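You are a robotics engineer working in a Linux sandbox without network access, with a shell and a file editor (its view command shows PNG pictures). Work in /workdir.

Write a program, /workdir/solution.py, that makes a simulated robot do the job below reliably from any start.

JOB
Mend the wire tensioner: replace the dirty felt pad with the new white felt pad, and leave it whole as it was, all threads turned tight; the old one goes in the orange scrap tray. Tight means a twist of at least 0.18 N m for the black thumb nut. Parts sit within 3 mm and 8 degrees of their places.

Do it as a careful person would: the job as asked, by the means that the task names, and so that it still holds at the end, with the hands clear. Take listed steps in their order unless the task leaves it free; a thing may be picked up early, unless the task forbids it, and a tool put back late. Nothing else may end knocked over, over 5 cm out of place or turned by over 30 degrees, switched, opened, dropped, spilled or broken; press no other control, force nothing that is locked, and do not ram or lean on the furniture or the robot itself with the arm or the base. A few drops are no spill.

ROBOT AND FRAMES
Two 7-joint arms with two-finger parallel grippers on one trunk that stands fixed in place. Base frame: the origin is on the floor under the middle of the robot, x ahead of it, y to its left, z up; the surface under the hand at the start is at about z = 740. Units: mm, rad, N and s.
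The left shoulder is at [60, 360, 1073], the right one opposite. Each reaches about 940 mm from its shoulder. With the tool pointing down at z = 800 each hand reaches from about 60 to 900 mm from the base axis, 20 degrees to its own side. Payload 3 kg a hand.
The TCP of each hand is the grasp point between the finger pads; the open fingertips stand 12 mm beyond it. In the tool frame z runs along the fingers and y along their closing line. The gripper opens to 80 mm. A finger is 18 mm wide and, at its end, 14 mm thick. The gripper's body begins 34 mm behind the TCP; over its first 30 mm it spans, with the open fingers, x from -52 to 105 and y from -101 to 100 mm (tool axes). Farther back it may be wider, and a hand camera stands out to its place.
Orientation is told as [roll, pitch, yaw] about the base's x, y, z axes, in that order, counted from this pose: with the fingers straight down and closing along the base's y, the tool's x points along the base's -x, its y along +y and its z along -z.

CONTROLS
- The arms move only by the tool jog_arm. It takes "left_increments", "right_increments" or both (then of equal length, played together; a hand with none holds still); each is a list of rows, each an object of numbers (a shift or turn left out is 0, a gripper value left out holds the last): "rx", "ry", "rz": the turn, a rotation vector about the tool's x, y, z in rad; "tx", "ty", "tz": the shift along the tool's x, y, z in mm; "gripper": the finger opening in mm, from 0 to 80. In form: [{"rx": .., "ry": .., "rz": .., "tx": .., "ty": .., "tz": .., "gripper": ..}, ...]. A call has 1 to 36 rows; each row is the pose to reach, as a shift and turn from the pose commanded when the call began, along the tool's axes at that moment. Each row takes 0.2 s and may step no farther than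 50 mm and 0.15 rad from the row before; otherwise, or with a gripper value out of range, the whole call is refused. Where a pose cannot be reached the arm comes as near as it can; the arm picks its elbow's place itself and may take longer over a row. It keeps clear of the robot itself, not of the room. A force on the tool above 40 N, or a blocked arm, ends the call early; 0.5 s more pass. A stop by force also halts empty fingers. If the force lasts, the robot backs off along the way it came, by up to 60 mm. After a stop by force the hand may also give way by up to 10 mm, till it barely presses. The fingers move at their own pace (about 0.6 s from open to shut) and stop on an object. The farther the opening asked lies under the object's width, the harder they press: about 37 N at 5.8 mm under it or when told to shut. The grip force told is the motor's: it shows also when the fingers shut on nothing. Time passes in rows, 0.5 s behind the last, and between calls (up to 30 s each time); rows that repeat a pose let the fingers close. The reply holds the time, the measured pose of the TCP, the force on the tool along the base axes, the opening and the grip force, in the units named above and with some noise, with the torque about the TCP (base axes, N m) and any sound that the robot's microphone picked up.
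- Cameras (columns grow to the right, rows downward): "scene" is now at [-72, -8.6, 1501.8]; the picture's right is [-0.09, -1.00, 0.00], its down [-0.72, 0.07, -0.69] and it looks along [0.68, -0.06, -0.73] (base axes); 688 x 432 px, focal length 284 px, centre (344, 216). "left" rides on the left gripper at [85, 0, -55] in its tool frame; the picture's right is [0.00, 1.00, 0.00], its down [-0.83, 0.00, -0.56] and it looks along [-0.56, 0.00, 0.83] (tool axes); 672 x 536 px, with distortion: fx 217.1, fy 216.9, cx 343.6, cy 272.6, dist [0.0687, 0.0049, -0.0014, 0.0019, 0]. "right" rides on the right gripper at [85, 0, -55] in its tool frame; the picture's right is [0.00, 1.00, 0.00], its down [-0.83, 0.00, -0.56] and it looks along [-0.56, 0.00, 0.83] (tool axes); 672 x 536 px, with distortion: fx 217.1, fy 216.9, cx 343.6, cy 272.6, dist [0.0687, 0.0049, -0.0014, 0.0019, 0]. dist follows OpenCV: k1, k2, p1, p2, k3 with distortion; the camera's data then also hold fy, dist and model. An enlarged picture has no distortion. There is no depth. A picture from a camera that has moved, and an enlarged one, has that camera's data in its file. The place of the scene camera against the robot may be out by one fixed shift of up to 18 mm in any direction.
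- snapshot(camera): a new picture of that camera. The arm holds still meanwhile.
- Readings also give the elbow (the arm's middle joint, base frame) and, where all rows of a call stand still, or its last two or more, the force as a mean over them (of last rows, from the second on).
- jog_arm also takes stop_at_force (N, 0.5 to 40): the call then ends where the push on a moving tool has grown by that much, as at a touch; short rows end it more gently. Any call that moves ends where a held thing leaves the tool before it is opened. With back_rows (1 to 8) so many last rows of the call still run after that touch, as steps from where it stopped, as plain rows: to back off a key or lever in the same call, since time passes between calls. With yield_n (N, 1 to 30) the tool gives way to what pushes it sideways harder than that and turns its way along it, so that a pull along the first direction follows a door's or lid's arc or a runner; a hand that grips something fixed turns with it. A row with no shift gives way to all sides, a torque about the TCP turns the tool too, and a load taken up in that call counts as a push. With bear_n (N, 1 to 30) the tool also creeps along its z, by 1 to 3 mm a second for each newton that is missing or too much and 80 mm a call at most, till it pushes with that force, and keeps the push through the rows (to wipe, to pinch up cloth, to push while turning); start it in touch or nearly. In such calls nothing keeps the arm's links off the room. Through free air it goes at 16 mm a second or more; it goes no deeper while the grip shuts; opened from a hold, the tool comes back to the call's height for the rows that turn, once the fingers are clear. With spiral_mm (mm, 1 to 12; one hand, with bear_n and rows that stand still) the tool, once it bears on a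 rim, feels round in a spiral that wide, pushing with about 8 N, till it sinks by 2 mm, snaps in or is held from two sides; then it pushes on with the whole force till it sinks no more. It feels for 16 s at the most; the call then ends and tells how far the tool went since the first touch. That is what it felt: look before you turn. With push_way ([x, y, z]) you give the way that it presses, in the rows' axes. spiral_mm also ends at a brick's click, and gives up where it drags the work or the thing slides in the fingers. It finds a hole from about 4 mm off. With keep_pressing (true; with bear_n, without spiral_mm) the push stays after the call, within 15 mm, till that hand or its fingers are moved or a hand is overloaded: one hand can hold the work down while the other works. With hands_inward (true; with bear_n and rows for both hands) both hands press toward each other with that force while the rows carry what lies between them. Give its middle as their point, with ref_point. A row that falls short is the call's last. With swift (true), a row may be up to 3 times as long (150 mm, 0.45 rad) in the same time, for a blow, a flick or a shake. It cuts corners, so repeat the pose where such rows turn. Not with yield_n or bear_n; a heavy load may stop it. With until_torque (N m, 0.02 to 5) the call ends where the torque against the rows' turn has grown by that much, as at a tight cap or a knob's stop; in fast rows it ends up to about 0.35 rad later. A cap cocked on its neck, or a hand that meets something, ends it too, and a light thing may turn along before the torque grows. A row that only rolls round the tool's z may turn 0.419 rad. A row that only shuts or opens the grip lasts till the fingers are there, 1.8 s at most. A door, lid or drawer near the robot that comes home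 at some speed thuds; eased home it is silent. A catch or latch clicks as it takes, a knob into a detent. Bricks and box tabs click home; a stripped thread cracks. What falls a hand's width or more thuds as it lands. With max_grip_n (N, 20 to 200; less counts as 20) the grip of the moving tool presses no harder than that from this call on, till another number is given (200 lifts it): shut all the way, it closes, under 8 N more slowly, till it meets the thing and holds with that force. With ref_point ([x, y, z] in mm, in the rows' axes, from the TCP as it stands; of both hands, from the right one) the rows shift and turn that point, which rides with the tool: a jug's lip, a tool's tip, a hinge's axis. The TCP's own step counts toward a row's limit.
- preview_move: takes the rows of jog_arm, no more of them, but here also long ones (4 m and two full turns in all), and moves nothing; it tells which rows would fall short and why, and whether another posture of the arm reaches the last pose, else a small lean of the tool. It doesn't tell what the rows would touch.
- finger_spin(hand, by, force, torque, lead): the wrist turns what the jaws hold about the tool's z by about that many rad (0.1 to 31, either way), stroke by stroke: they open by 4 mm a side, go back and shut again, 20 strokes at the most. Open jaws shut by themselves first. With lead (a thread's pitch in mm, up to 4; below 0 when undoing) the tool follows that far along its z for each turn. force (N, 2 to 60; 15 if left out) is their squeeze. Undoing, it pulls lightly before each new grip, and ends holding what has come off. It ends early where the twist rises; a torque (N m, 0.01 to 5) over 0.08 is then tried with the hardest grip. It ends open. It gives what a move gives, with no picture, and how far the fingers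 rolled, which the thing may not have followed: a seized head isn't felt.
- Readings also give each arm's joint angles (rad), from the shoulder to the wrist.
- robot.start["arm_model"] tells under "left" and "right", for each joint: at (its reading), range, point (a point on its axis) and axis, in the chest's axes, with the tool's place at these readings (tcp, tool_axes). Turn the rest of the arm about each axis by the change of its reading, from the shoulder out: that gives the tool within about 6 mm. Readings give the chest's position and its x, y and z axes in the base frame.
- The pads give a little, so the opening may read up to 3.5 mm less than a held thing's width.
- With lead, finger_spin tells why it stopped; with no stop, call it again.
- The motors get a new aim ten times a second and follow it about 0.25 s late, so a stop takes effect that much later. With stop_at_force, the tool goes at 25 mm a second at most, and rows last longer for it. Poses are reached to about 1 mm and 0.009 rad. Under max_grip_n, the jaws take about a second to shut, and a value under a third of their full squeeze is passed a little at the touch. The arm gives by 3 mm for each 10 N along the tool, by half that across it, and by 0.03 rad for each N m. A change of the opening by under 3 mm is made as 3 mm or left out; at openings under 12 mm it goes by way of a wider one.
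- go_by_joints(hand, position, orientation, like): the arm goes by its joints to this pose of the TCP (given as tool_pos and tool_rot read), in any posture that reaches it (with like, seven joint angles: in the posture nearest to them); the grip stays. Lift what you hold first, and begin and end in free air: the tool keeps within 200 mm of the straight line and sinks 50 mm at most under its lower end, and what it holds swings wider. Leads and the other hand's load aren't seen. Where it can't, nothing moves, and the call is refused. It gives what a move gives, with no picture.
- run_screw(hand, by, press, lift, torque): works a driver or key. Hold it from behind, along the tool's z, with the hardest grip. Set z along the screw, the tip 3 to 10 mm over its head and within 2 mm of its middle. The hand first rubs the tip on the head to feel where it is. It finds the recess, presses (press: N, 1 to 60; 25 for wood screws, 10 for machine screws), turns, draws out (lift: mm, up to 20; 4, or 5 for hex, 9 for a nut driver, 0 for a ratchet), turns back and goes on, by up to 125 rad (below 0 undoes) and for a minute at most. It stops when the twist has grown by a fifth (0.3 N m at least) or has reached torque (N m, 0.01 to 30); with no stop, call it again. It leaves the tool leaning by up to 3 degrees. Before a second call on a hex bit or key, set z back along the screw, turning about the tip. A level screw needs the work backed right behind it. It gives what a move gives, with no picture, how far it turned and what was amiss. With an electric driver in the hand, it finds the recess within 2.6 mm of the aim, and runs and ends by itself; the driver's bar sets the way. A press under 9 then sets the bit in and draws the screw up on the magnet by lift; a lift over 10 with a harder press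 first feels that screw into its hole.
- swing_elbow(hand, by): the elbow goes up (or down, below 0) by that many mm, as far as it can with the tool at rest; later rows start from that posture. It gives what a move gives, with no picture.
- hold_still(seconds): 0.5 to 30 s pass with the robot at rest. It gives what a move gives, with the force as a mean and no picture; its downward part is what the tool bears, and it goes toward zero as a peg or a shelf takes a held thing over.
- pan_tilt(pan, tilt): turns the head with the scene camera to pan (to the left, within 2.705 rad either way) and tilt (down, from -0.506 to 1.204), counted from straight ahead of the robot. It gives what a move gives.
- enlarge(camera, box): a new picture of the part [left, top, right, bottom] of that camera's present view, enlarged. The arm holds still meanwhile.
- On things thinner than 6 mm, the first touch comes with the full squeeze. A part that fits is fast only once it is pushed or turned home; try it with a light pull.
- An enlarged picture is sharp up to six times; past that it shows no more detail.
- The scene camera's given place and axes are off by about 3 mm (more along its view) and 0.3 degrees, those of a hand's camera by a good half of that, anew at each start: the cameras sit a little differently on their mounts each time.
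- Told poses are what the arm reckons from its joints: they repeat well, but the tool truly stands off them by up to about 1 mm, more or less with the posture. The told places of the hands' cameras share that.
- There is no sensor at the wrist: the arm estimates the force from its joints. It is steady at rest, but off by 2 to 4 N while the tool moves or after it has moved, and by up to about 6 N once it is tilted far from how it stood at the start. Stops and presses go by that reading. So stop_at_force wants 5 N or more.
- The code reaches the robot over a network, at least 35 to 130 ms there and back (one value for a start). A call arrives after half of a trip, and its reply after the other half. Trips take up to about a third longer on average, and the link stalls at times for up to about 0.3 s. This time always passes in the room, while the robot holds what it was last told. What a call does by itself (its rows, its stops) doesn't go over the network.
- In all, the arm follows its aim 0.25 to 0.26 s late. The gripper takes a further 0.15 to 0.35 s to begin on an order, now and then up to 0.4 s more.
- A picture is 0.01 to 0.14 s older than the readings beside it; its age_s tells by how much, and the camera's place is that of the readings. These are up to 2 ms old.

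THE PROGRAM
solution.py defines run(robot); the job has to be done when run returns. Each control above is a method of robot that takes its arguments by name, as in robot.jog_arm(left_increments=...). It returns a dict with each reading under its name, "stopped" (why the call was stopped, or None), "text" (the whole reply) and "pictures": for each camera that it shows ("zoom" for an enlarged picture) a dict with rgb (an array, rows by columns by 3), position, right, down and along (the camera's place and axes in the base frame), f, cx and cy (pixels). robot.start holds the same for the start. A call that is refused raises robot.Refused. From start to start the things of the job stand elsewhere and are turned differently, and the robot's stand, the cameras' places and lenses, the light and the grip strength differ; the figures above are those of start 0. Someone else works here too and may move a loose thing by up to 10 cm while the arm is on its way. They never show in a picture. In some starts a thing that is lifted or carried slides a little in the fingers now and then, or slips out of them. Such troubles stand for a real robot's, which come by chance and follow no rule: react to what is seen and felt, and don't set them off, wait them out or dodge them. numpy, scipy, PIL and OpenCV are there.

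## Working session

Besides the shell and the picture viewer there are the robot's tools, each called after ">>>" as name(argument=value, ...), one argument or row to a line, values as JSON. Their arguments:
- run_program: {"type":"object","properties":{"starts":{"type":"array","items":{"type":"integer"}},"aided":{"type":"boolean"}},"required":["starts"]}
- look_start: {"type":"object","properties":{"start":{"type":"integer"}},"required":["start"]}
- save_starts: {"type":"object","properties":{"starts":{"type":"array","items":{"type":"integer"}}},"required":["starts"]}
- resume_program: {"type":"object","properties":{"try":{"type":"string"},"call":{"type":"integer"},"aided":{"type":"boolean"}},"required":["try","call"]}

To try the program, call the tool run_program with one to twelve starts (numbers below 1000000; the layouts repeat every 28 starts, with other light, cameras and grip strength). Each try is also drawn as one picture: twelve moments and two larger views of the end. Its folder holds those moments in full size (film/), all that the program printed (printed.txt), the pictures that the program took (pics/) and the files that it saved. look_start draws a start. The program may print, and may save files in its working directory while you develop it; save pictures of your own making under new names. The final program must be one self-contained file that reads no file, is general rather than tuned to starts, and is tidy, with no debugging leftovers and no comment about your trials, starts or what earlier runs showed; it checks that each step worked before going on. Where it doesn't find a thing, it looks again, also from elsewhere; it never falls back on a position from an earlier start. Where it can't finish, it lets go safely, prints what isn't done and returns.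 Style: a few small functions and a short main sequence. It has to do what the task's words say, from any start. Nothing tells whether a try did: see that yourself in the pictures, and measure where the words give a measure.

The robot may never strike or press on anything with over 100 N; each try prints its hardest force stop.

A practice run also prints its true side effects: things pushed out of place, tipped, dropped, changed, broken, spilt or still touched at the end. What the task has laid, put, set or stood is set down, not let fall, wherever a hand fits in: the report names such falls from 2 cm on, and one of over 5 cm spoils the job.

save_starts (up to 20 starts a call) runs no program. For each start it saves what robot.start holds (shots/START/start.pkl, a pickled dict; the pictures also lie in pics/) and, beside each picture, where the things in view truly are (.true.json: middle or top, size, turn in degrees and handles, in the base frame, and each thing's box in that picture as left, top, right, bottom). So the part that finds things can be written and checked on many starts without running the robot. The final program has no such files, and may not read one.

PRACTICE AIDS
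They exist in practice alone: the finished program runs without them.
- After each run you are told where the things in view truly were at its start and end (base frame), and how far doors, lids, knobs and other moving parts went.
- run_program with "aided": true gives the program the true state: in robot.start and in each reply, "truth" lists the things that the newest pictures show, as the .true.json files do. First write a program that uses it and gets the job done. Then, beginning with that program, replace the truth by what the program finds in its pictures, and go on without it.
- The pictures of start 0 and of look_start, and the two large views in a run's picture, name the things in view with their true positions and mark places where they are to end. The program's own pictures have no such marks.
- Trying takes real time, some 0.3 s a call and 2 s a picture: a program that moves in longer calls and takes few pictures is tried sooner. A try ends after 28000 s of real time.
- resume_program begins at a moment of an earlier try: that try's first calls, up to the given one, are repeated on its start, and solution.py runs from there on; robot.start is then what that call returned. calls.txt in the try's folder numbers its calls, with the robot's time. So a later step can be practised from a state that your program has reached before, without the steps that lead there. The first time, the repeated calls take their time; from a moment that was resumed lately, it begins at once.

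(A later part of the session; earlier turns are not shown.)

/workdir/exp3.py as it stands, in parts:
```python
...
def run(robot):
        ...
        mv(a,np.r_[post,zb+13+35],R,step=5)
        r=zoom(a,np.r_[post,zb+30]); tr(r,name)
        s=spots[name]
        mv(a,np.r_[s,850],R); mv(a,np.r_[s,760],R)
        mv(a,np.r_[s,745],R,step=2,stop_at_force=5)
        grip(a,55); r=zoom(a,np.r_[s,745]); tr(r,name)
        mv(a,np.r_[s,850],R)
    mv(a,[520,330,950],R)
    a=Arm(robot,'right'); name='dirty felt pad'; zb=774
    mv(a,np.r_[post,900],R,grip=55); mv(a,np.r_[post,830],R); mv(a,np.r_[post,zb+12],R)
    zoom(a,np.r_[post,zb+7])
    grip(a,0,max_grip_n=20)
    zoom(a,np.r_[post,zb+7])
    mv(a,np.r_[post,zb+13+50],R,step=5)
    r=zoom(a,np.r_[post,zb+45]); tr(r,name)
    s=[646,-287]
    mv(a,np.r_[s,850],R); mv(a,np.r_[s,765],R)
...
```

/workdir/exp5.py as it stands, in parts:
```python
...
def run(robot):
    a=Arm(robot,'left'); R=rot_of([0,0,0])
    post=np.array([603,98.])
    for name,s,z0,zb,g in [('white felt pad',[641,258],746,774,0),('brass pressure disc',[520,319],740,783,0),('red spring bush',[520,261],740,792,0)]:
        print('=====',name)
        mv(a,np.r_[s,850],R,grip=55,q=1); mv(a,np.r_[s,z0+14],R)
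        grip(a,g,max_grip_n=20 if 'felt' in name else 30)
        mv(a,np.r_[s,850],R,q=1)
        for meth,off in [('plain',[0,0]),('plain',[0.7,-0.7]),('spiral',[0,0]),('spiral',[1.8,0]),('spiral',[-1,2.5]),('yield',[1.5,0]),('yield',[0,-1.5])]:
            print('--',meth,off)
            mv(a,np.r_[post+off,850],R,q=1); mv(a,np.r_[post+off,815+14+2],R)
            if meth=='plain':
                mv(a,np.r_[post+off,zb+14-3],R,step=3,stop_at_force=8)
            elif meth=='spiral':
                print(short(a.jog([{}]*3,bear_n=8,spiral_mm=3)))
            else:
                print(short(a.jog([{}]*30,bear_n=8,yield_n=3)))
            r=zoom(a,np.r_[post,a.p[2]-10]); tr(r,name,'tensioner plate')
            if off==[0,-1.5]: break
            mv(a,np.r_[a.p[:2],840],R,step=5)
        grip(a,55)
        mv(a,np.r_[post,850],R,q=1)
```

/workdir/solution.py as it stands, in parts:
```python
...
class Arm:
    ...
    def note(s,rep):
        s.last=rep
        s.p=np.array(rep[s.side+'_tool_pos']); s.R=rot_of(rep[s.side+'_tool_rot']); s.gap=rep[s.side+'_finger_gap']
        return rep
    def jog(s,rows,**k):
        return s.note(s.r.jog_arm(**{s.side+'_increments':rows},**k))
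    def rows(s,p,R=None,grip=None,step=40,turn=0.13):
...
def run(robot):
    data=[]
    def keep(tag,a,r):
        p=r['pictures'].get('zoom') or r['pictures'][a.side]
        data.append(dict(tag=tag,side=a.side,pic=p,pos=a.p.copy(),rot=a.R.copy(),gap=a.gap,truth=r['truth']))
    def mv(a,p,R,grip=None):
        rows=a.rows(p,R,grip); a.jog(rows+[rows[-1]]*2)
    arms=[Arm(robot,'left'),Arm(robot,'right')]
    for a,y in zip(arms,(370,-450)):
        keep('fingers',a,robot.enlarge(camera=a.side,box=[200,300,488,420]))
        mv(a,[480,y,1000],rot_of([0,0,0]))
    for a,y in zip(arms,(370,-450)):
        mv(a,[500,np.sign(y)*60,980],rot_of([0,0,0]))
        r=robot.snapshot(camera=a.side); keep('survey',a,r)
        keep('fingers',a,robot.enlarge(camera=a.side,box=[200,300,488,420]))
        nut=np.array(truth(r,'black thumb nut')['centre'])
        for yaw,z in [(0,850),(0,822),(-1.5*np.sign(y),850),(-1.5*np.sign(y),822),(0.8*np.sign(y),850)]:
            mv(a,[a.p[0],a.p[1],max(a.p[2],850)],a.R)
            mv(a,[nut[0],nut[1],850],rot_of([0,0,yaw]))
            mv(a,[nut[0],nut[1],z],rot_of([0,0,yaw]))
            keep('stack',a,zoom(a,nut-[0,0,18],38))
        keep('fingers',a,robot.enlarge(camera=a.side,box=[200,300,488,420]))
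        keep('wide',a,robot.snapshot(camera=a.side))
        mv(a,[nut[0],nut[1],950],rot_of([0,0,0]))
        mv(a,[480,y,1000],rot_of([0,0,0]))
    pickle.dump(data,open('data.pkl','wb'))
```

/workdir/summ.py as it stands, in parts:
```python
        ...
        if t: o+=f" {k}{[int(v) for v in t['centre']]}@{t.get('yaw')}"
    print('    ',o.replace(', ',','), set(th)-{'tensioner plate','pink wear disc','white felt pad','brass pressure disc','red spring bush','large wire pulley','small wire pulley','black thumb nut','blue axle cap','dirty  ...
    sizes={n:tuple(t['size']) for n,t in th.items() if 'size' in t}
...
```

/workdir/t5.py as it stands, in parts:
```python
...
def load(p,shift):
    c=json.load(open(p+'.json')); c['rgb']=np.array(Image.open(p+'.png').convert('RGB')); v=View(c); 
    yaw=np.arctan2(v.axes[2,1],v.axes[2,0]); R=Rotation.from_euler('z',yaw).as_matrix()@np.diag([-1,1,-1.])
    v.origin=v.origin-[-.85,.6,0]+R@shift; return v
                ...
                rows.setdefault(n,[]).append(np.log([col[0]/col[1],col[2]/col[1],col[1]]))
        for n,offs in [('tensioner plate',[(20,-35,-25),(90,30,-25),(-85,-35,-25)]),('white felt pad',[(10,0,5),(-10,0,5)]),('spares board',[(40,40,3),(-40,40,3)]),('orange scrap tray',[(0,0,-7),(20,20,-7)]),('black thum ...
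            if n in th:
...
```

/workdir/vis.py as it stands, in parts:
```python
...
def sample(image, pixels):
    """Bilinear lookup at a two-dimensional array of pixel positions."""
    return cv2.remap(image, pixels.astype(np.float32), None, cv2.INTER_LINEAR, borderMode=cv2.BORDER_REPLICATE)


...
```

View /workdir/pics/m.png

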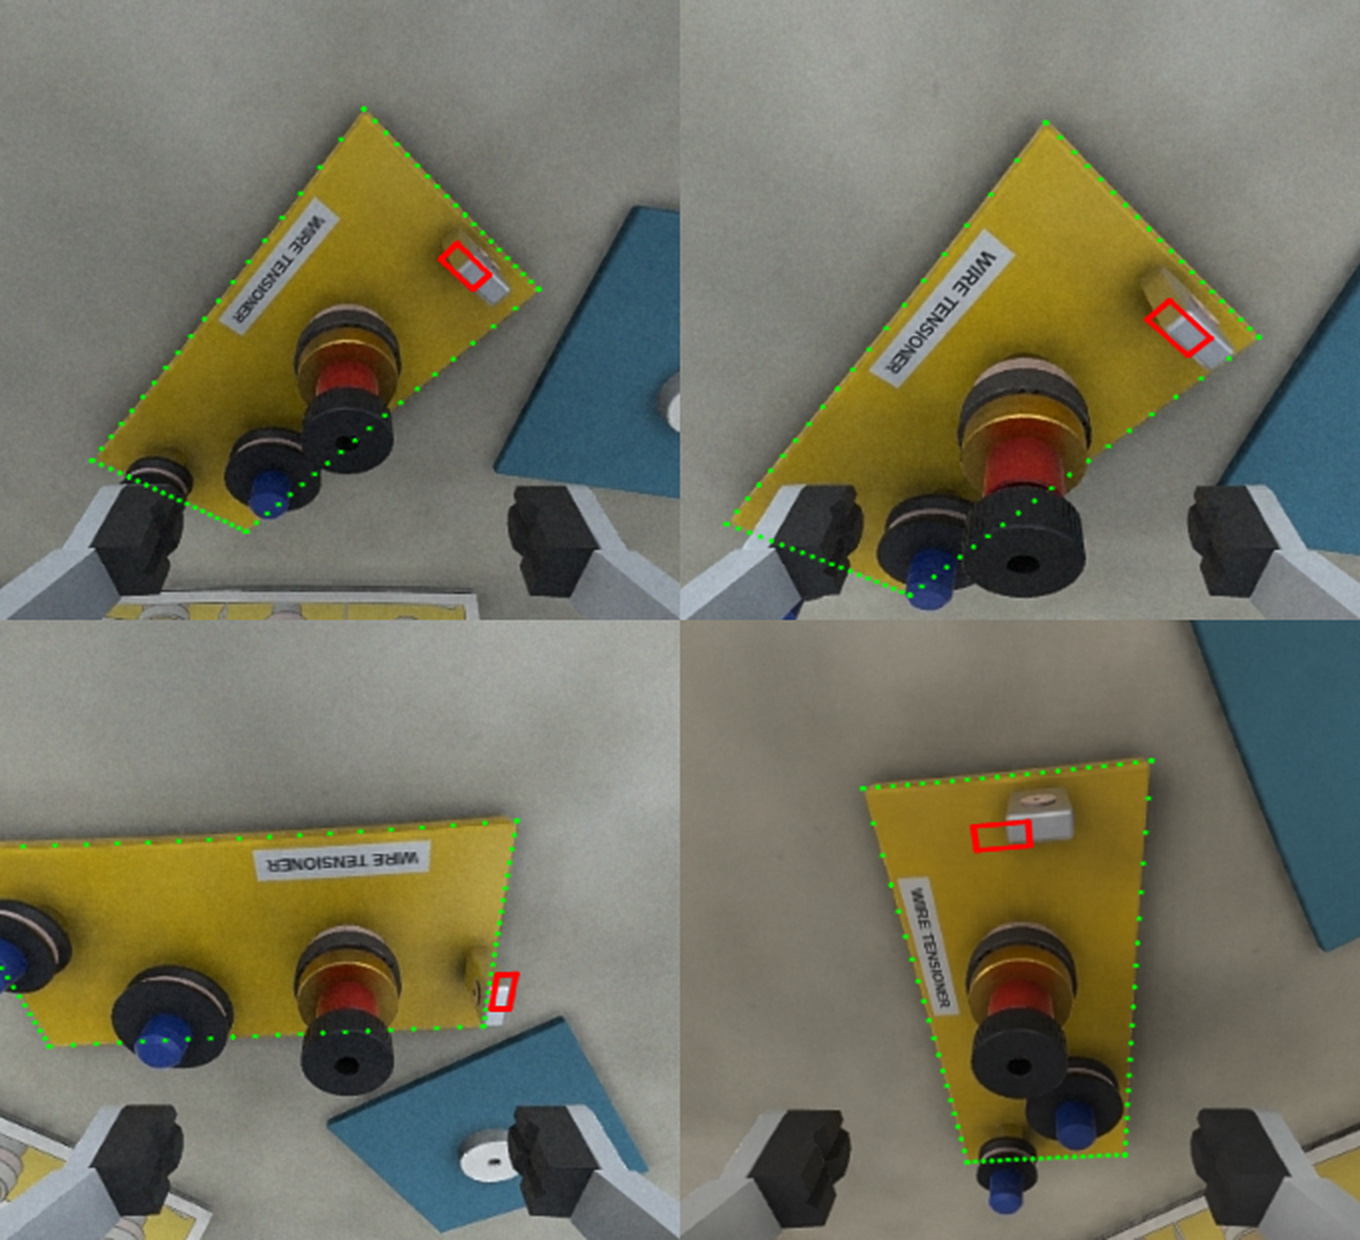

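```bash
cd /workdir; cat > core.py <<'E'
"""Mend the wire tensioner: strip its post, scrap the dirty felt pad, fit the new one and rebuild the stack.

Lengths are in mm and angles in rad; places are in the robot's base frame.
"""
from collections import namedtuple

import cv2
import numpy as np
from scipy.spatial.transform import Rotation

# ---------------------------------------------------------------- the things of the job

# A round part: `hub` is the height of a narrow collar under its rim, `seat` its level over the bench when fitted.
Part = namedtuple("Part", "name radius height hub chamfer seat colour soft")
WEAR_DISC = Part("pink wear disc", 17, 8.0, 0, 0.6, 26.0, "pink", False)
OLD_PAD = Part("dirty felt pad", 19, 8.7, 0, 0.6, 34.0, "dirty", True)
NEW_PAD = Part("white felt pad", 19, 8.7, 0, 0.6, 34.0, "white", True)
BRASS_DISC = Part("brass pressure disc", 17, 9.0, 0, 0.6, 42.7, "brass", False)
BUSH = Part("red spring bush", 10, 14.0, 0, 0.6, 51.7, "red", False)
NUT = Part("black thumb nut", 13, 14.0, 4, 0.8, 65.7, "black", False)
POST = Part("post", 3, 49.0, 0, 1.3, 26.0, None, False)
POST_TIP = POST.seat + POST.height
PITCH = 1.0
TIGHT = 0.18

BENCH = 740.0
PLATE_SIZE, PLATE_HEIGHT = (200, 90), 12
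TRAY_SIZE, TRAY_HEIGHT, TRAY_FLOOR = (130, 110), 22, 4
BOARD_SIZE, BOARD_HEIGHT = (140, 140), 6
# Along and across the plate from the post: its middle, and (x, y, radius, height) of what stands on it.
PLATE_MIDDLE = np.array([40.0, 0.0])
AXLE_CAPS = [(68, 16, 8, 55), (112, -18, 8, 55)]
FITTINGS = AXLE_CAPS + [(68, 16, 21, 40), (112, -18, 15, 40), (-52, 10, 9, 50)]

# Ranges of log(red / green), log(blue / green) and log(green), each against the bench's colour.
COLOURS = {
    "bench": ((-0.08, 0.08), (-0.10, 0.10), (-0.40, 0.30)),
    "yellow": ((0.04, 0.32), (-4.0, -0.40), (-0.9, 0.7)),
    "orange": ((0.48, 1.00), (-2.0, -0.35), (-1.4, 0.3)),
    "teal": ((-0.90, -0.30), (0.10, 0.36), (-1.0, 0.1)),
    "blue": ((-1.50, -0.10), (0.38, 2.0), (-2.0, 0.1)),
    "white": ((-0.09, 0.05), (-0.05, 0.16), (0.08, 1.0)),
    "dirty": ((-0.10, 0.12), (-0.15, 0.20), (-1.5, -0.40)),
    "black": ((-0.20, 0.12), (-0.12, 0.35), (-2.5, -0.55)),
    "brass": ((0.08, 0.60), (-2.5, -0.25), (-1.0, 0.9)),
    "red": ((0.55, 2.00), (-0.33, 0.35), (-2.2, -0.1)),
}

# ---------------------------------------------------------------- the hands

UP = np.array([0.0, 0.0, 1.0])
FINGERTIP = 12.0
CAMERA_MOUNT = np.array([85.0, 0.0, -55.0])
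# Edges of a finger's black pad in the tool frame, with y counted from its gripping face.
PAD_EDGES = [((9, 2.5, 9.72), (9, 7, 9.72)), ((9, 9.1, 8), (9, 9.1, -4.5)),
             ((7.5, 7.73, -5.6), (-8, 7.73, -5.6)), ((-9, 1, -4.93), (-9, 6.5, -4.93))]
GRIP_HEIGHT = FINGERTIP + 2.0
CARRY_HEIGHT = BENCH + 110
TRIES = 6

Pose = namedtuple("Pose", "foot axis")


class Trouble(Exception):
    """A step did not work out."""


# ---------------------------------------------------------------- pictures

def flat(x, y, z=0.0):
    return np.array([x, y, z], float)


def turned(yaw):
    return Rotation.from_rotvec(yaw * UP).as_matrix()


def sample(image, pixels):
    """Bilinear lookup at a two-dimensional array of pixel positions."""
    return cv2.remap(image, pixels.astype(np.float32), None, cv2.INTER_LINEAR, borderMode=cv2.BORDER_REPLICATE)


class View:
    """A hand camera's picture, with the camera's place and the solids of the hand that block its sight."""

    def __init__(self, picture, origin, solids, bench_colour=None):
        self.rgb = np.asarray(picture["rgb"], np.float32)
        self.origin, self.solids = origin, solids
        self.axes = np.array([picture["right"], picture["down"], picture["along"]], float)
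        self.focal = np.array([picture["f"], picture.get("fy", picture["f"])])
        self.centre = np.array([picture["cx"], picture["cy"]]) - 0.5
        self.dist = picture.get("dist")
        self.soft = cv2.GaussianBlur(np.sqrt(self.rgb), (0, 0), 1.0)
        self.bench_colour = bench_colour
        if bench_colour is None:
            self.bench_colour = np.median(self.rgb[:len(self.rgb) // 2].reshape(-1, 3), 0)

    def project(self, points):
        seen = (np.asarray(points, float) - self.origin) @ self.axes.T
        xy = np.clip(seen[..., :2] / np.maximum(seen[..., 2:], 1e-3), -5, 5)
        if self.dist is not None:
            k1, k2, p1, p2, k3 = self.dist
            x, y = np.moveaxis(xy, -1, 0)
            r2 = x * x + y * y
            gain = 1 + r2 * (k1 + r2 * (k2 + r2 * k3))
            xy = np.stack([x * gain + 2 * p1 * x * y + p2 * (r2 + 2 * x * x),
                           y * gain + p1 * (r2 + 2 * y * y) + 2 * p2 * x * y], -1)
        return xy * self.focal + self.centre

    def scale(self, points):
        """Pixels per mm at these points."""
        return self.focal[0] / np.median((points - self.origin) @ self.axes[2])

    def shows(self, pixels, margin=4):
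        return np.all((pixels >= margin) & (pixels < np.array(self.rgb.shape[1::-1]) - margin), -1)

    def normals(self, points, tangents):
        """Unit vectors across the pictured edges."""
        along = self.project(points + 0.1 * tangents) - self.project(points)
        return along[:, ::-1] * [1, -1] / np.maximum(np.linalg.norm(along, axis=1, keepdims=True), 1e-9)

    def has_colour(self, points, colour):
        """Which of a two-dimensional array of points are pictured in that colour."""
        pixels = self.project(points)
        red, green, blue = np.moveaxis(np.log((sample(self.rgb, pixels) + 4) / (self.bench_colour + 4)), -1, 0)
        inside = self.shows(pixels, 1)
        for value, (low, high) in zip((red - green, blue - green, green), COLOURS[colour]):
            inside &= (value > low) & (value < high)
        return inside


# ---------------------------------------------------------------- finding things by colour, seen from above

CELL = 2.0
MAP = np.moveaxis(np.mgrid[240:960:CELL, -560:560:CELL, 0:1], 0, -1)[:, :, 0]
HAND_ROW = 325


def colour_map(view, colour, height):
    """Where on a level over the bench a wide picture shows that colour, clear of the hand itself."""
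    points = MAP + UP * (BENCH + height)
    return view.has_colour(points, colour) & (view.project(points)[..., 1] < HAND_ROW)


def find_rectangle(view, colour, size, height):
    """The middle and the direction of the long side of a coloured rectangle, or None."""
    mask = cv2.morphologyEx(colour_map(view, colour, height).astype(np.uint8), cv2.MORPH_OPEN, np.ones((3, 3)))
    best, least = None, 16.0
    for contour in cv2.findContours(mask, cv2.RETR_EXTERNAL, cv2.CHAIN_APPROX_NONE)[0]:
        points = MAP[contour[:, 0, 1], contour[:, 0, 0], :2].astype(np.float32)
        middle, sides, degrees = cv2.minAreaRect(points)
        misfit = np.abs(np.sort(sides)[::-1] - size).max()
        if misfit < least and cv2.contourArea(points) > 0.55 * np.prod(size):
            best, least = (flat(*middle, BENCH), np.radians(degrees + 90 * (sides[0] < sides[1]))), misfit
    return best


def find_post(view):
    """The foot of the post at bench level and the plate's direction from there to the pulleys, or None."""
    plate = find_rectangle(view, "yellow", PLATE_SIZE, PLATE_HEIGHT - 2)
    if plate is None:
        return None
    around = grid(np.eye(3), (6, 6, 0), 2.0)
    options = []
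    for heading in (plate[1], plate[1] + np.pi):
        post = plate[0] - turned(heading) @ flat(*PLATE_MIDDLE)
        caps = post + np.array([(x, y, top - 4) for x, y, _, top in AXLE_CAPS]) @ turned(heading).T
        options.append((view.has_colour(caps[:, None] + around, "blue").mean(), heading, post))
    share, heading, post = max(options, key=lambda option: option[0])
    return (post, heading) if share > 0.15 else None


def disc_kernel(radius):
    ticks = np.arange(-np.ceil(radius / CELL), np.ceil(radius / CELL) + 1) * CELL
    return (np.hypot(*np.meshgrid(ticks, ticks)) <= radius).astype(np.float32)


def blobs_like(view, part, most=4):
    """Places at bench level where a wide picture shows a patch of the part's colour and size, the best first."""
    mask = colour_map(view, part.colour, 4 + part.height / 2).astype(np.float32)
    kernels = [disc_kernel(r) for r in (0.85 * part.radius, part.radius + 6, part.radius + 12)]
    core, near, far = (cv2.filter2D(mask, -1, kernel) for kernel in kernels)
    score = core / kernels[0].sum() - (far - near) / (kernels[2].sum() - kernels[1].sum())
    score = cv2.GaussianBlur(score, (0, 0), 1.5)
    places = []
    while len(places) < most and score.max() > 0.3:
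        place = MAP[np.unravel_index(score.argmax(), score.shape)]
        places.append(place + UP * (BENCH + 4))
        score[np.linalg.norm(MAP - place, axis=-1) < 2 * part.radius] = 0
    return places


def free_room(view):
    """For each cell of the map, how far the bench is seen to be bare around it."""
    bare = cv2.medianBlur(colour_map(view, "bench", 0).astype(np.uint8), 5)
    return cv2.distanceTransform(bare, cv2.DIST_L2, 5) * CELL


# ---------------------------------------------------------------- measuring things by their edges

def grid(axes, reaches, step=0.7):
    """Offsets that fill a box with the given axes (rows) and half sizes."""
    ticks = [step * np.arange(-round(reach / step), round(reach / step) + 1) for reach in reaches]
    return np.stack(np.meshgrid(*ticks), -1).reshape(-1, 3) @ axes


def cylinder(part, pose, extra_height=0.0):
    """A test for points inside a part."""
    def inside(points):
        rise = (points - pose.foot) @ pose.axis
        spread = ((points - pose.foot) ** 2).sum(-1) - rise ** 2
        return (rise > part.hub + 0.3) & (rise < part.height + extra_height + 0.4) & (spread < (part.radius + 0.4) ** 2)
    return inside


def unblocked(points, eye, solids):
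    """Which points can be seen from the eye past the solids."""
    way = (eye - points) / np.linalg.norm(eye - points, axis=1, keepdims=True)
    probes = points[:, None] + way[:, None] * np.arange(0.5, 90, 1.0)[:, None]
    free = np.ones(len(points), bool)
    for inside in solids:
        free &= ~inside(probes).any(1)
    return free


def outline(part, pose, view, solids=()):
    """The visible points of a part's silhouette, and the silhouette's direction at each."""
    axis, base, height = pose.axis, pose.foot + pose.axis * part.hub, part.height - part.hub
    above = (view.origin - base) @ axis
    front = view.origin - base - axis * above
    distance = np.linalg.norm(front)
    front, above = front / distance, above - height / 2
    side = np.cross(axis, front)
    angle = np.linspace(0, 2 * np.pi, int(4 * part.radius) + 8, endpoint=False) + 0.01
    outward = np.outer(np.cos(angle), front) + np.outer(np.sin(angle), side)
    facing = distance * np.cos(angle) - part.radius
    on_face = np.abs(facing) > abs(above)
    rise = part.chamfer * ~on_face
    points = [base + outward * (part.radius - part.chamfer * on_face)[:, None]
              + np.outer(np.where(facing * above < 0, height - rise, rise), axis)]
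    tangents = [np.cross(axis, outward)]
    if distance > part.radius:
        levels = np.arange(part.chamfer + 0.5, height - part.chamfer, 1.5)
        along = part.radius / distance
        for sign in (-1, 1):
            points.append(base + part.radius * (along * front + sign * np.sqrt(1 - along ** 2) * side)
                          + np.outer(levels, axis))
            tangents.append(np.tile(axis, (len(levels), 1)))
    points, tangents = np.vstack(points), np.vstack(tangents)
    seen = view.shows(view.project(points)) & unblocked(points, view.origin, [*solids, *view.solids])
    return points[seen], tangents[seen]


def edge_offsets(view, points, tangents, reach):
    """How far the nearest strong edge lies from each model point, across the edge and in mm, and its contrast."""
    scale, normals = view.scale(points), view.normals(points, tangents)
    steps = np.arange(-np.ceil(reach * scale) - 2, np.ceil(reach * scale) + 3)
    lines = view.project(points)[:, None] + normals[:, None] * steps[:, None]
    profile = sum(sample(view.soft, lines + k * normals[:, None, ::-1] * [1, -1]) for k in (-3, -1.5, 0, 1.5, 3)) / 5
    slope = np.linalg.norm(profile[:, 2:] - profile[:, :-2], axis=-1)
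    before, at, after, steps = slope[:, :-2], slope[:, 1:-1], slope[:, 2:], steps[2:-2]
    merit = ((at >= before) & (at > after)) * np.sqrt(at) * np.exp(-0.7 * (steps / (reach * scale)) ** 2)
    best = np.arange(len(points)), merit.argmax(1)
    finer = 0.5 * (before - after)[best] / np.minimum((before - 2 * at + after)[best], -1e-6)
    return (steps[best[1]] + np.clip(finer, -1, 1)) / scale, at[best] * (merit[best] > 0)


def best_offset(view, points, tangents, offsets):
    """The offset that lays the model's edges on the most contrast, and that contrast."""
    if len(points) < 8:
        return np.zeros(3), 0.0
    across = view.normals(points, tangents) * max(0.6 * view.scale(points), 1.5)
    pixels = view.project(points + offsets[:, None])
    contrast = np.linalg.norm(sample(view.soft, pixels + across) - sample(view.soft, pixels - across), axis=-1)
    score = np.sqrt(np.minimum(contrast, 3)).mean(1)
    return offsets[score.argmax()], score.max()


def fit_edges(views, edges, guess, spread, tilt=1e-4, offsets=None):
    """Move a pose till edges(pose, view) lie on the edges in the views.

    `spread` (mm) and `tilt` (rad) say how sure the guess is; `offsets` are tried first, in the last view.
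    Returns the pose and the share of the outline that was found."""
    pose, share = guess, 0.0
    if offsets is not None:
        pose = Pose(guess.foot + best_offset(views[-1], *edges(guess, views[-1]), offsets)[0], guess.axis)
    sureness = np.r_[np.broadcast_to(spread, 3), [tilt] * 3] ** -2.0
    for reach in (2.0, 1.5, 1.0, 0.7, 0.5, 0.5):
        slopes, misses, contrasts = [], [], []
        for view in views:
            points, tangents = edges(pose, view)
            if len(points) < 8:
                return pose, 0.0
            motions = np.array([np.broadcast_to(way, points.shape) for way in np.eye(3)]
                               + [np.cross(way, points - pose.foot) for way in np.eye(3)])
            moved = (view.project(points + 0.001 * motions) - view.project(points)) / 0.001
            slopes.append((moved * view.normals(points, tangents)).sum(-1).T / view.scale(points))
            miss, contrast = edge_offsets(view, points, tangents, reach)
            misses.append(miss)
            contrasts.append(contrast)
        slopes, misses, contrasts = np.vstack(slopes), np.concatenate(misses), np.concatenate(contrasts)
        to_guess, step = np.r_[guess.foot - pose.foot, np.cross(pose.axis, guess.axis)], np.zeros(6)
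        for _ in range(8):
            weight = 4 * np.clip(contrasts / 0.8, 0, 1) ** 2 / (1 + ((misses - slopes @ step) / (0.25 * reach)) ** 2) ** 2
            step = np.linalg.solve(slopes.T @ (slopes * weight[:, None]) + np.diag(sureness),
                                   slopes.T @ (weight * misses) + sureness * to_guess)
        pose = Pose(pose.foot + step[:3], Rotation.from_rotvec(step[3:]).apply(pose.axis))
        share = np.mean((np.abs(misses - slopes @ step) < 0.3) & (contrasts > 0.25))
    return pose, share


def colour_share(view, part, pose):
    """How much of the part's upper face is pictured in its colour."""
    across = np.linalg.svd(pose.axis[None])[2][1:]
    angle = np.linspace(0, 2 * np.pi, 24, endpoint=False)
    ring = np.c_[np.cos(angle), np.sin(angle)] @ across
    face = pose.foot + pose.axis * part.height + ring * part.radius * np.array([0.6, 0.7, 0.8])[:, None, None]
    return view.has_colour(face, part.colour).mean()


def measure_part(views, part, guess, spread, tilt=1e-4, offsets=None, solids=()):
    """The part's pose near the guess, or None if the views don't show it there."""
    pose, share = fit_edges(views, lambda at, view: outline(part, at, view, solids), guess, spread, tilt, offsets)
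    return pose if share > 0.55 and colour_share(views[-1], part, pose) > 0.3 else None


def seat_of(part, post):
    return Pose(post + UP * part.seat, UP)


def measure_post(view, stack, guess, spread, cover=None):
    """The foot of the post that carries the stack, perhaps under one more part, or None."""
    def edges(pose, _):
        solids = {part: cylinder(part, seat_of(part, pose.foot)) for part in [POST, *stack]}
        if cover:
            solids[cover] = cylinder(cover, seat_of(cover, pose.foot), 9.0 * (cover is NUT))
        lines = [outline(part, seat_of(part, pose.foot), view, [solids[other] for other in solids if other is not part])
                 for part in [POST, *stack]]
        return tuple(np.vstack(column) for column in zip(*lines))

    pose, share = fit_edges([view], edges, Pose(guess, UP), (8, 8, spread), offsets=grid(np.eye(3), (10, 10, 0)))
    return pose.foot if share > 0.55 else None


# ---------------------------------------------------------------- moving a hand

def pointing_down(yaw):
    """The tool's axes (columns) with the fingers straight down."""
    return turned(yaw) @ np.diag([-1.0, 1.0, -1.0])


def finger_reach(opening, depth):
    """How far out a finger reaches along its closing line, at a depth along the tool's z."""
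    return opening / 2 + 14 + np.clip(-depth - 3, 0, 40)


def clearance(points, tcp, yaw, opening):
    """How near the fingers and the gripper's body come, sideways, to any of the points that they could touch."""
    x, y, depth = ((points - tcp) @ pointing_down(yaw)).T
    fingers = np.maximum(np.abs(x) - 10, np.abs(y) - finger_reach(opening, depth))[depth < FINGERTIP + 0.5]
    body = np.maximum(np.maximum(-52 - x, x - 105), np.abs(y) - 101)[depth < -30]
    return min(fingers.min(initial=np.inf), body.min(initial=np.inf))


class Hand:
    """One arm with its gripper and camera."""

    def __init__(self, robot, side):
        self.robot, self.side = robot, side
        self.outward = 1 if side == "left" else -1
        self.arm = robot.start["arm_model"][side]
        self.mount, self.bench_colour, self.wide = CAMERA_MOUNT, None, None
        self.held = self.grasp = None
        self.note(robot.start)
        self.aim, self.aim_axes = self.pos, self.axes
        self.wide = self.view(robot.start["pictures"][side])

    def note(self, reply):
        self.pos = np.array(reply[self.side + "_tool_pos"], float)
        self.axes = Rotation.from_euler("xyz", reply[self.side + "_tool_rot"]).as_matrix() @ pointing_down(0)
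        self.gap = reply[self.side + "_finger_gap"]
        self.roll = reply[self.side + "_joint angles"][6]
        return reply

    @property
    def yaw(self):
        """The hand's turn about the vertical, counted the way that its wrist is wound."""
        reach = self.pos - self.arm["point"][0]
        rough = np.arctan2(reach[1], reach[0]) + self.roll * np.sign(self.arm["axis"][6][2])
        exact = np.arctan2(-self.axes[0, 1], self.axes[1, 1])
        return rough + (exact - rough + np.pi) % (2 * np.pi) - np.pi

    def rebase(self, reply):
        """Take the measured pose for the commanded one."""
        self.note(reply)
        self.aim, self.aim_axes = self.pos, self.axes
        return reply["stopped"]

    def jog(self, rows, **options):
        return self.robot.jog_arm(**{self.side + "_increments": rows}, **options)

    def move(self, target, axes=None, step=35.0, **options):
        """Go straight to a pose; returns why the move was stopped, or None."""
        axes = self.aim_axes if axes is None else axes
        shift = self.aim_axes.T @ (target - self.aim)
        turn = Rotation.from_matrix(self.aim_axes.T @ axes).as_rotvec()
        count = int(np.ceil(max(np.linalg.norm(shift) / step, np.linalg.norm(turn) / 0.13, 1)))
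        if count > 35:
            halfway = self.aim_axes @ Rotation.from_rotvec(turn / 2).as_matrix()
            return (self.move((self.aim + target) / 2, halfway, step, **options)
                    or self.move(target, axes, step, **options))
        rows = [dict(zip(("tx", "ty", "tz", "rx", "ry", "rz"), (np.r_[shift, turn] * k / count).tolist()))
                for k in [*range(1, count + 1), count]]
        reply = self.note(self.jog(rows, **options))
        if reply["stopped"] or np.linalg.norm(self.pos - target) > 2:
            self.rebase(reply)
        else:
            self.aim = (target + self.pos) / 2
            self.aim_axes = Rotation.from_matrix([axes, self.axes]).mean().as_matrix()
        self.check_hold()
        return reply["stopped"]

    def go(self, target, yaw=None, step=35.0):
        """A move through free air that has to arrive, with the fingers pointing down."""
        yaw = self.yaw if yaw is None else yaw
        if abs(yaw - self.yaw) > 2.5:
            self.go(self.aim, (yaw + self.yaw) / 2)
        for _ in range(2):
            stopped = self.move(target, pointing_down(yaw), step)
            if np.linalg.norm(self.pos - target) < 2:
                return
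        raise Trouble(f"the {self.side} hand did not reach {np.round(target)}: {stopped}")

    def align(self, target, yaw):
        """Go to a place and trim the hand till it stands closely over it."""
        for _ in range(4):
            self.go(target, yaw)
            if np.linalg.norm((self.pos - target)[:2]) < 0.4:
                break

    def rise(self, height=CARRY_HEIGHT):
        if self.pos[2] < height - 2:
            self.go(flat(*self.aim[:2], height), step=15.0)

    def travel(self, target, yaw):
        """Go over the things on the bench to a place; below the carrying height, go down to it by feel."""
        self.rise()
        self.go(flat(*target[:2], max(target[2], CARRY_HEIGHT)), yaw)
        if target[2] < CARRY_HEIGHT and not self.lower(target[2], 5.0):
            raise Trouble(f"something is in the way of the {self.side} hand")

    def lower(self, height, step, force=7.0):
        """Go straight down till something is felt; returns whether the hand got to that height."""
        target = flat(*self.aim[:2], height)
        for _ in range(3):
            before = self.pos[2]
            if not self.move(target, pointing_down(self.yaw), step, stop_at_force=force):
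                return True
            if before - self.pos[2] < 1.0:
                break
            step = min(step, 1.0)
        return False

    def open(self, gap):
        self.held = self.grasp = None
        if abs(self.gap - gap) > 3:
            self.note(self.jog([{"gripper": float(gap)}]))

    def grip(self, part):
        reply = self.note(self.jog([{"gripper": 0.0}], max_grip_n=20 if part.soft else 35))
        if reply["stopped"]:
            self.rebase(reply)
        self.held = part
        self.check_hold()

    def check_hold(self):
        part = self.held
        if part and not -(12 if part.soft else 4) < self.gap - 2 * part.radius < 2:
            self.held = self.grasp = None
            raise Trouble(f"the {part.name} is not in the {self.side} hand")

    def spin(self, angle, **options):
        """Turn the nut along its thread; returns why the turning stopped, or an empty text."""
        return self.rebase(self.robot.finger_spin(hand=self.side, by=angle, lead=float(np.sign(angle) * PITCH),
                                                  **options)) or ""

    def view(self, picture):
        pos, axes, gap = self.pos, self.axes, self.gap

        def fingers(points):
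            x, y, depth = np.moveaxis((points - pos) @ axes, -1, 0)
            return ((np.abs(x) < 10) & (depth < FINGERTIP) & (np.abs(y) < finger_reach(gap, depth))
                    & (np.abs(y) > gap / 2 - 0.5 + np.maximum(-depth - 10, 0) / 2))
        return View(picture, pos + axes @ self.mount, [fingers], self.bench_colour)

    def look(self):
        """A wide picture."""
        return self.view(self.note(self.robot.snapshot(camera=self.side))["pictures"][self.side])

    def zoom(self, point, half_size):
        """An enlarged picture of what lies within half_size of a point."""
        direction = (point - self.pos - self.axes @ self.mount) @ self.axes @ self.start_axes
        spot = self.wide.origin + direction
        half = max(half_size * self.wide.scale(spot[None]), 40) * np.array([1.25, 1.0])
        size = np.array(self.wide.rgb.shape[1::-1])
        middle = np.clip(self.wide.project(spot), half, size - half)
        reply = self.robot.enlarge(camera=self.side, box=np.r_[middle - half, middle + half].astype(int).tolist())
        return self.view(self.note(reply)["pictures"]["zoom"])

    def calibrate(self):
        """Find where the camera sits on the hand, from how it sees the finger pads."""
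        self.open(60)
        view = self.zoom(self.pos, 42)
        ends = np.array([(np.array(edge) + [0, self.gap / 2, 0]) * [1, sign, 1]
                         for sign in (-1, 1) for edge in PAD_EDGES]) @ self.axes.T
        points = np.linspace(ends[:, 0], ends[:, 1], 12).reshape(-1, 3)
        tangents = np.tile(ends[:, 1] - ends[:, 0], (12, 1))
        offsets = grid(view.axes * [[1], [1], [2]], (8, 8, 4))
        pose, share = fit_edges([view], lambda at, _: (at.foot + points, tangents), Pose(self.pos, UP), 10,
                                offsets=offsets)
        if share < 0.7:
            raise Trouble(f"the {self.side} camera does not show the fingers clearly")
        self.mount = self.mount - (pose.foot - self.pos) @ self.axes

    def rest(self):
        self.rise()
        self.travel(flat(480, 420 * self.outward, BENCH + 260), 0.0)
E
python3 - <<'E'
import re
s=open('/workdir/core.py').read()
s=s.replace('''        self.mount, self.bench_colour, self.wide = CAMERA_MOUNT, None, None
''','''        self.mount, self.bench_colour = CAMERA_MOUNT, None
''').replace('''        self.wide = self.view(robot.start["pictures"][side])
''','''        self.wide, self.wide_axes = self.view(robot.start["pictures"][side]), self.axes
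''').replace('''        direction = (point - self.pos - self.axes @ self.mount) @ self.axes @ self.start_axes
        spot = self.wide.origin + direction
''','''        spot = self.wide.origin + self.wide_axes @ ((point - self.pos) @ self.axes - self.mount)
''')
open('/workdir/core.py','w').write(s)
E
cat >> core.py <<'E'


# ---------------------------------------------------------------- what is where on the bench

def patch(middle, heading, size, height):
    """Points that cover the top of a flat rectangular thing."""
    x, y = np.meshgrid(*(np.linspace(-side / 2, side / 2, int(side / 8) + 2) for side in size))
    return middle + np.c_[x.ravel(), y.ravel(), np.full(x.size, height)] @ turned(heading).T


def rim(top, radius):
    """Points round the top of a round thing."""
    angle = np.linspace(0, 2 * np.pi, 16, endpoint=False)
    return top + radius * np.c_[np.cos(angle), np.sin(angle), 0 * angle]


class Bench:
    """What is known of the things on the bench, and the looks that keep it true."""

    def __init__(self):
        self.post = self.heading = self.tray = self.board = None
        self.stack = [WEAR_DISC, OLD_PAD, BRASS_DISC, BUSH, NUT]
        self.places = {}
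        self.post_level = {}

    def survey(self, hand):
        """Yield wide pictures of the bench from one viewpoint after another."""
        for x, y, z in ((490, 60, 360), (600, 60, 260), (420, 60, 260), (520, 260, 300), (520, -120, 300)):
            hand.travel(flat(x, y * hand.outward, BENCH + z), 0.0)
            view = hand.look()
            if hand.bench_colour is None:
                hand.bench_colour = view.bench_colour
            self.tray = find_rectangle(view, "orange", TRAY_SIZE, TRAY_HEIGHT - 4) or self.tray
            self.board = find_rectangle(view, "teal", BOARD_SIZE, BOARD_HEIGHT) or self.board
            yield view

    def obstacles(self, spare=None):
        """Points on top of all that stands on the bench, but for the spared part or post."""
        axes = turned(self.heading)
        points = [patch(self.post + axes @ flat(*PLATE_MIDDLE), self.heading, PLATE_SIZE, PLATE_HEIGHT)]
        points += [rim(self.post + axes @ flat(x, y, height), radius) for x, y, radius, height in FITTINGS]
        if spare is not POST:
            points += [rim(self.post + UP * (part.seat + part.height), part.radius) for part in [POST, *self.stack]]
        points += [rim(pose.foot + UP * part.height, part.radius)
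                   for part, pose in self.places.items() if part is not spare]
        if self.board:
            points.append(patch(*self.board, BOARD_SIZE, BOARD_HEIGHT))
        if self.tray:
            top = patch(*self.tray, TRAY_SIZE, TRAY_HEIGHT)
            points.append(top[(np.abs((top - self.tray[0]) @ turned(self.tray[1]))[:, :2] > np.array(TRAY_SIZE) / 2 - 1).any(1)])
        return np.vstack(points)

    def yaw_at(self, hand, foot, part, spare):
        """The least turn of the hand with which it can reach a part at that place without touching anything else."""
        points = self.obstacles(spare)
        yaws = -hand.outward * np.radians(np.arange(-45, 136, 7.5))
        room = np.array([clearance(points, foot + UP * GRIP_HEIGHT, yaw, opening_for(part)) for yaw in yaws])
        return yaws[np.argmax(np.minimum(room, 10) - 0.5 * np.abs(yaws))]

    def post_yaw(self, hand):
        return self.yaw_at(hand, self.post + UP * OLD_PAD.seat, OLD_PAD, POST)

    def view_post(self, hand, cover):
        """Hover over the post and measure its place; returns the close view, or None if it isn't there."""
        hand.travel(flat(*self.post[:2], CARRY_HEIGHT), self.post_yaw(hand))
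        view = hand.zoom(self.post + UP * 62, 42)
        if hand.held:
            self.measure_grasp(hand, view)
            view.solids.append(cylinder(hand.held, hand.carried()))
        level = self.post_level.get(hand)
        post = measure_post(view, [part for part in self.stack if part is not cover],
                            flat(*self.post[:2], level or BENCH), 0.15 if level else 3.0, cover)
        if post is None:
            return None
        self.post = post
        self.post_level.setdefault(hand, post[2])
        return view

    def locate_post(self, hand, cover=None):
        """Measure the post where it was last seen, else look for it all over the bench."""
        view = self.view_post(hand, cover) if self.post is not None else None
        viewpoints = self.survey(hand)
        while view is None:
            wide = next(viewpoints, None)
            if wide is None:
                raise Trouble("the tensioner's post is not found")
            found = find_post(wide)
            if found:
                self.post, self.heading = found
                view = self.view_post(hand, cover)
        return view

    def measure_grasp(self, hand, view):
        """Measure how the held part sits in the fingers."""
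        offsets = grid(hand.axes.T, (9, 0, 9))
        pose = measure_part([view], hand.held, hand.carried(), 0.4, 0.03, offsets)
        if pose is None or np.linalg.norm(pose.foot - hand.carried().foot) > 0.8:
            pose = measure_part([view], hand.held, pose or hand.carried(), 5.0, 0.3, offsets)
        if pose is None:
            raise Trouble(f"the {hand.held.name} sits badly in the fingers")
        hand.carry(pose)

    def find_on_post(self, hand, part):
        """The part's pose if it is the uppermost on the post, else None."""
        view = self.locate_post(hand, part)
        seat = seat_of(part, self.post)
        if part is NUT:
            pose = measure_part([view], part, seat, (0.2, 0.2, 8), offsets=np.outer(np.arange(-1, 11, 0.5), UP))
        else:
            pose = measure_part([view], part, seat, (1, 1, 0.3), solids=[cylinder(POST, seat_of(POST, self.post))])
        if pose and (np.linalg.norm((pose.foot - seat.foot)[:2]) > 2 or abs(pose.foot[2] - seat.foot[2]) > 11):
            pose = None
        self.stack = [other for other in self.stack if other is not part] + [part] * bool(pose)
        if pose:
            self.places.pop(part, None)
        return pose

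    def find_at(self, hand, part, guess):
        """Hover over a place on the bench; the part's pose if it lies there, else None."""
        hand.travel(guess.foot + UP * (GRIP_HEIGHT + 45), self.yaw_at(hand, guess.foot, part, part))
        view = hand.zoom(guess.foot + UP * part.height / 2, part.radius + 16)
        pose = measure_part([view], part, guess, (8, 8, 2), offsets=grid(np.eye(3), (10, 10, 0)))
        if pose:
            self.places[part] = pose
        else:
            self.places.pop(part, None)
        return pose

    def sightings(self, hand, part, near):
        """Yield poses at which the part seems to lie: looking down on a place first, then over the whole bench."""
        def views():
            if near is not None:
                hand.travel(flat(*near[:2], BENCH + 200), 0.0)
                yield hand.look()
            yield from self.survey(hand)

        for wide in views():
            for place in blobs_like(wide, part):
                view = hand.zoom(place + UP * part.height / 2, part.radius + 25)
                pose = measure_part([view], part, Pose(place, UP), (8, 8, 4), offsets=grid(np.eye(3), (12, 12, 0)))
                if pose:
                    yield pose
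                    break

    def find(self, hand, part):
        """Where the part is now; the hand is left hovering over it."""
        last = self.places.get(part)
        pose = None
        if part in self.stack or (last and np.linalg.norm((last.foot - self.post)[:2]) < 20):
            pose = self.find_on_post(hand, part)
        elif last and last.foot[2] < BENCH + 25:
            pose = self.find_at(hand, part, last)
        sightings = self.sightings(hand, part, last and last.foot)
        while pose is None:
            guess = next(sightings, None)
            if guess is None:
                raise Trouble(f"the {part.name} is not found")
            pose = self.find_at(hand, part, guess)
        return pose

    def free_spot(self, hand, part):
        """A bare place on the bench near the post, with room for the hand all round."""
        for view in self.survey(hand):
            spots = MAP[(free_room(view) > 55) & (MAP[..., 0] > 360) & (MAP[..., 0] < 680)][::7] + UP * BENCH
            points = self.obstacles(part)
            cost = np.linalg.norm(spots - self.post, axis=1) + 0.3 * np.linalg.norm(spots - flat(520, 200, BENCH), axis=1)
            for spot in spots[np.argsort(cost)]:
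                if clearance(points, spot + UP * GRIP_HEIGHT, 0.0, 80) > 20:
                    return spot
        raise Trouble("there is no free place on the bench")

    def locate_tray(self, hand):
        """Hover over the tray and return its middle and direction."""
        viewpoints = self.survey(hand)
        while self.tray or next(viewpoints, None):
            if self.tray:
                hand.travel(self.tray[0] + flat(20, 0, 160), 0.0)
                self.tray = find_rectangle(hand.look(), "orange", TRAY_SIZE, TRAY_HEIGHT - 4)
                if self.tray:
                    return self.tray
        raise Trouble("the scrap tray is not found")


# ---------------------------------------------------------------- the steps of the job

def opening_for(part):
    return 2 * part.radius + 16


def take_hold(bench, hand, part, pose, height=GRIP_HEIGHT):
    """Lower the open fingers round the part that the hand hovers over, look once more and grip it."""
    yaw = hand.yaw
    hand.open(opening_for(part))
    hand.align(flat(*pose.foot[:2], hand.aim[2]), yaw)
    if not hand.lower(pose.foot[2] + height, 5.0):
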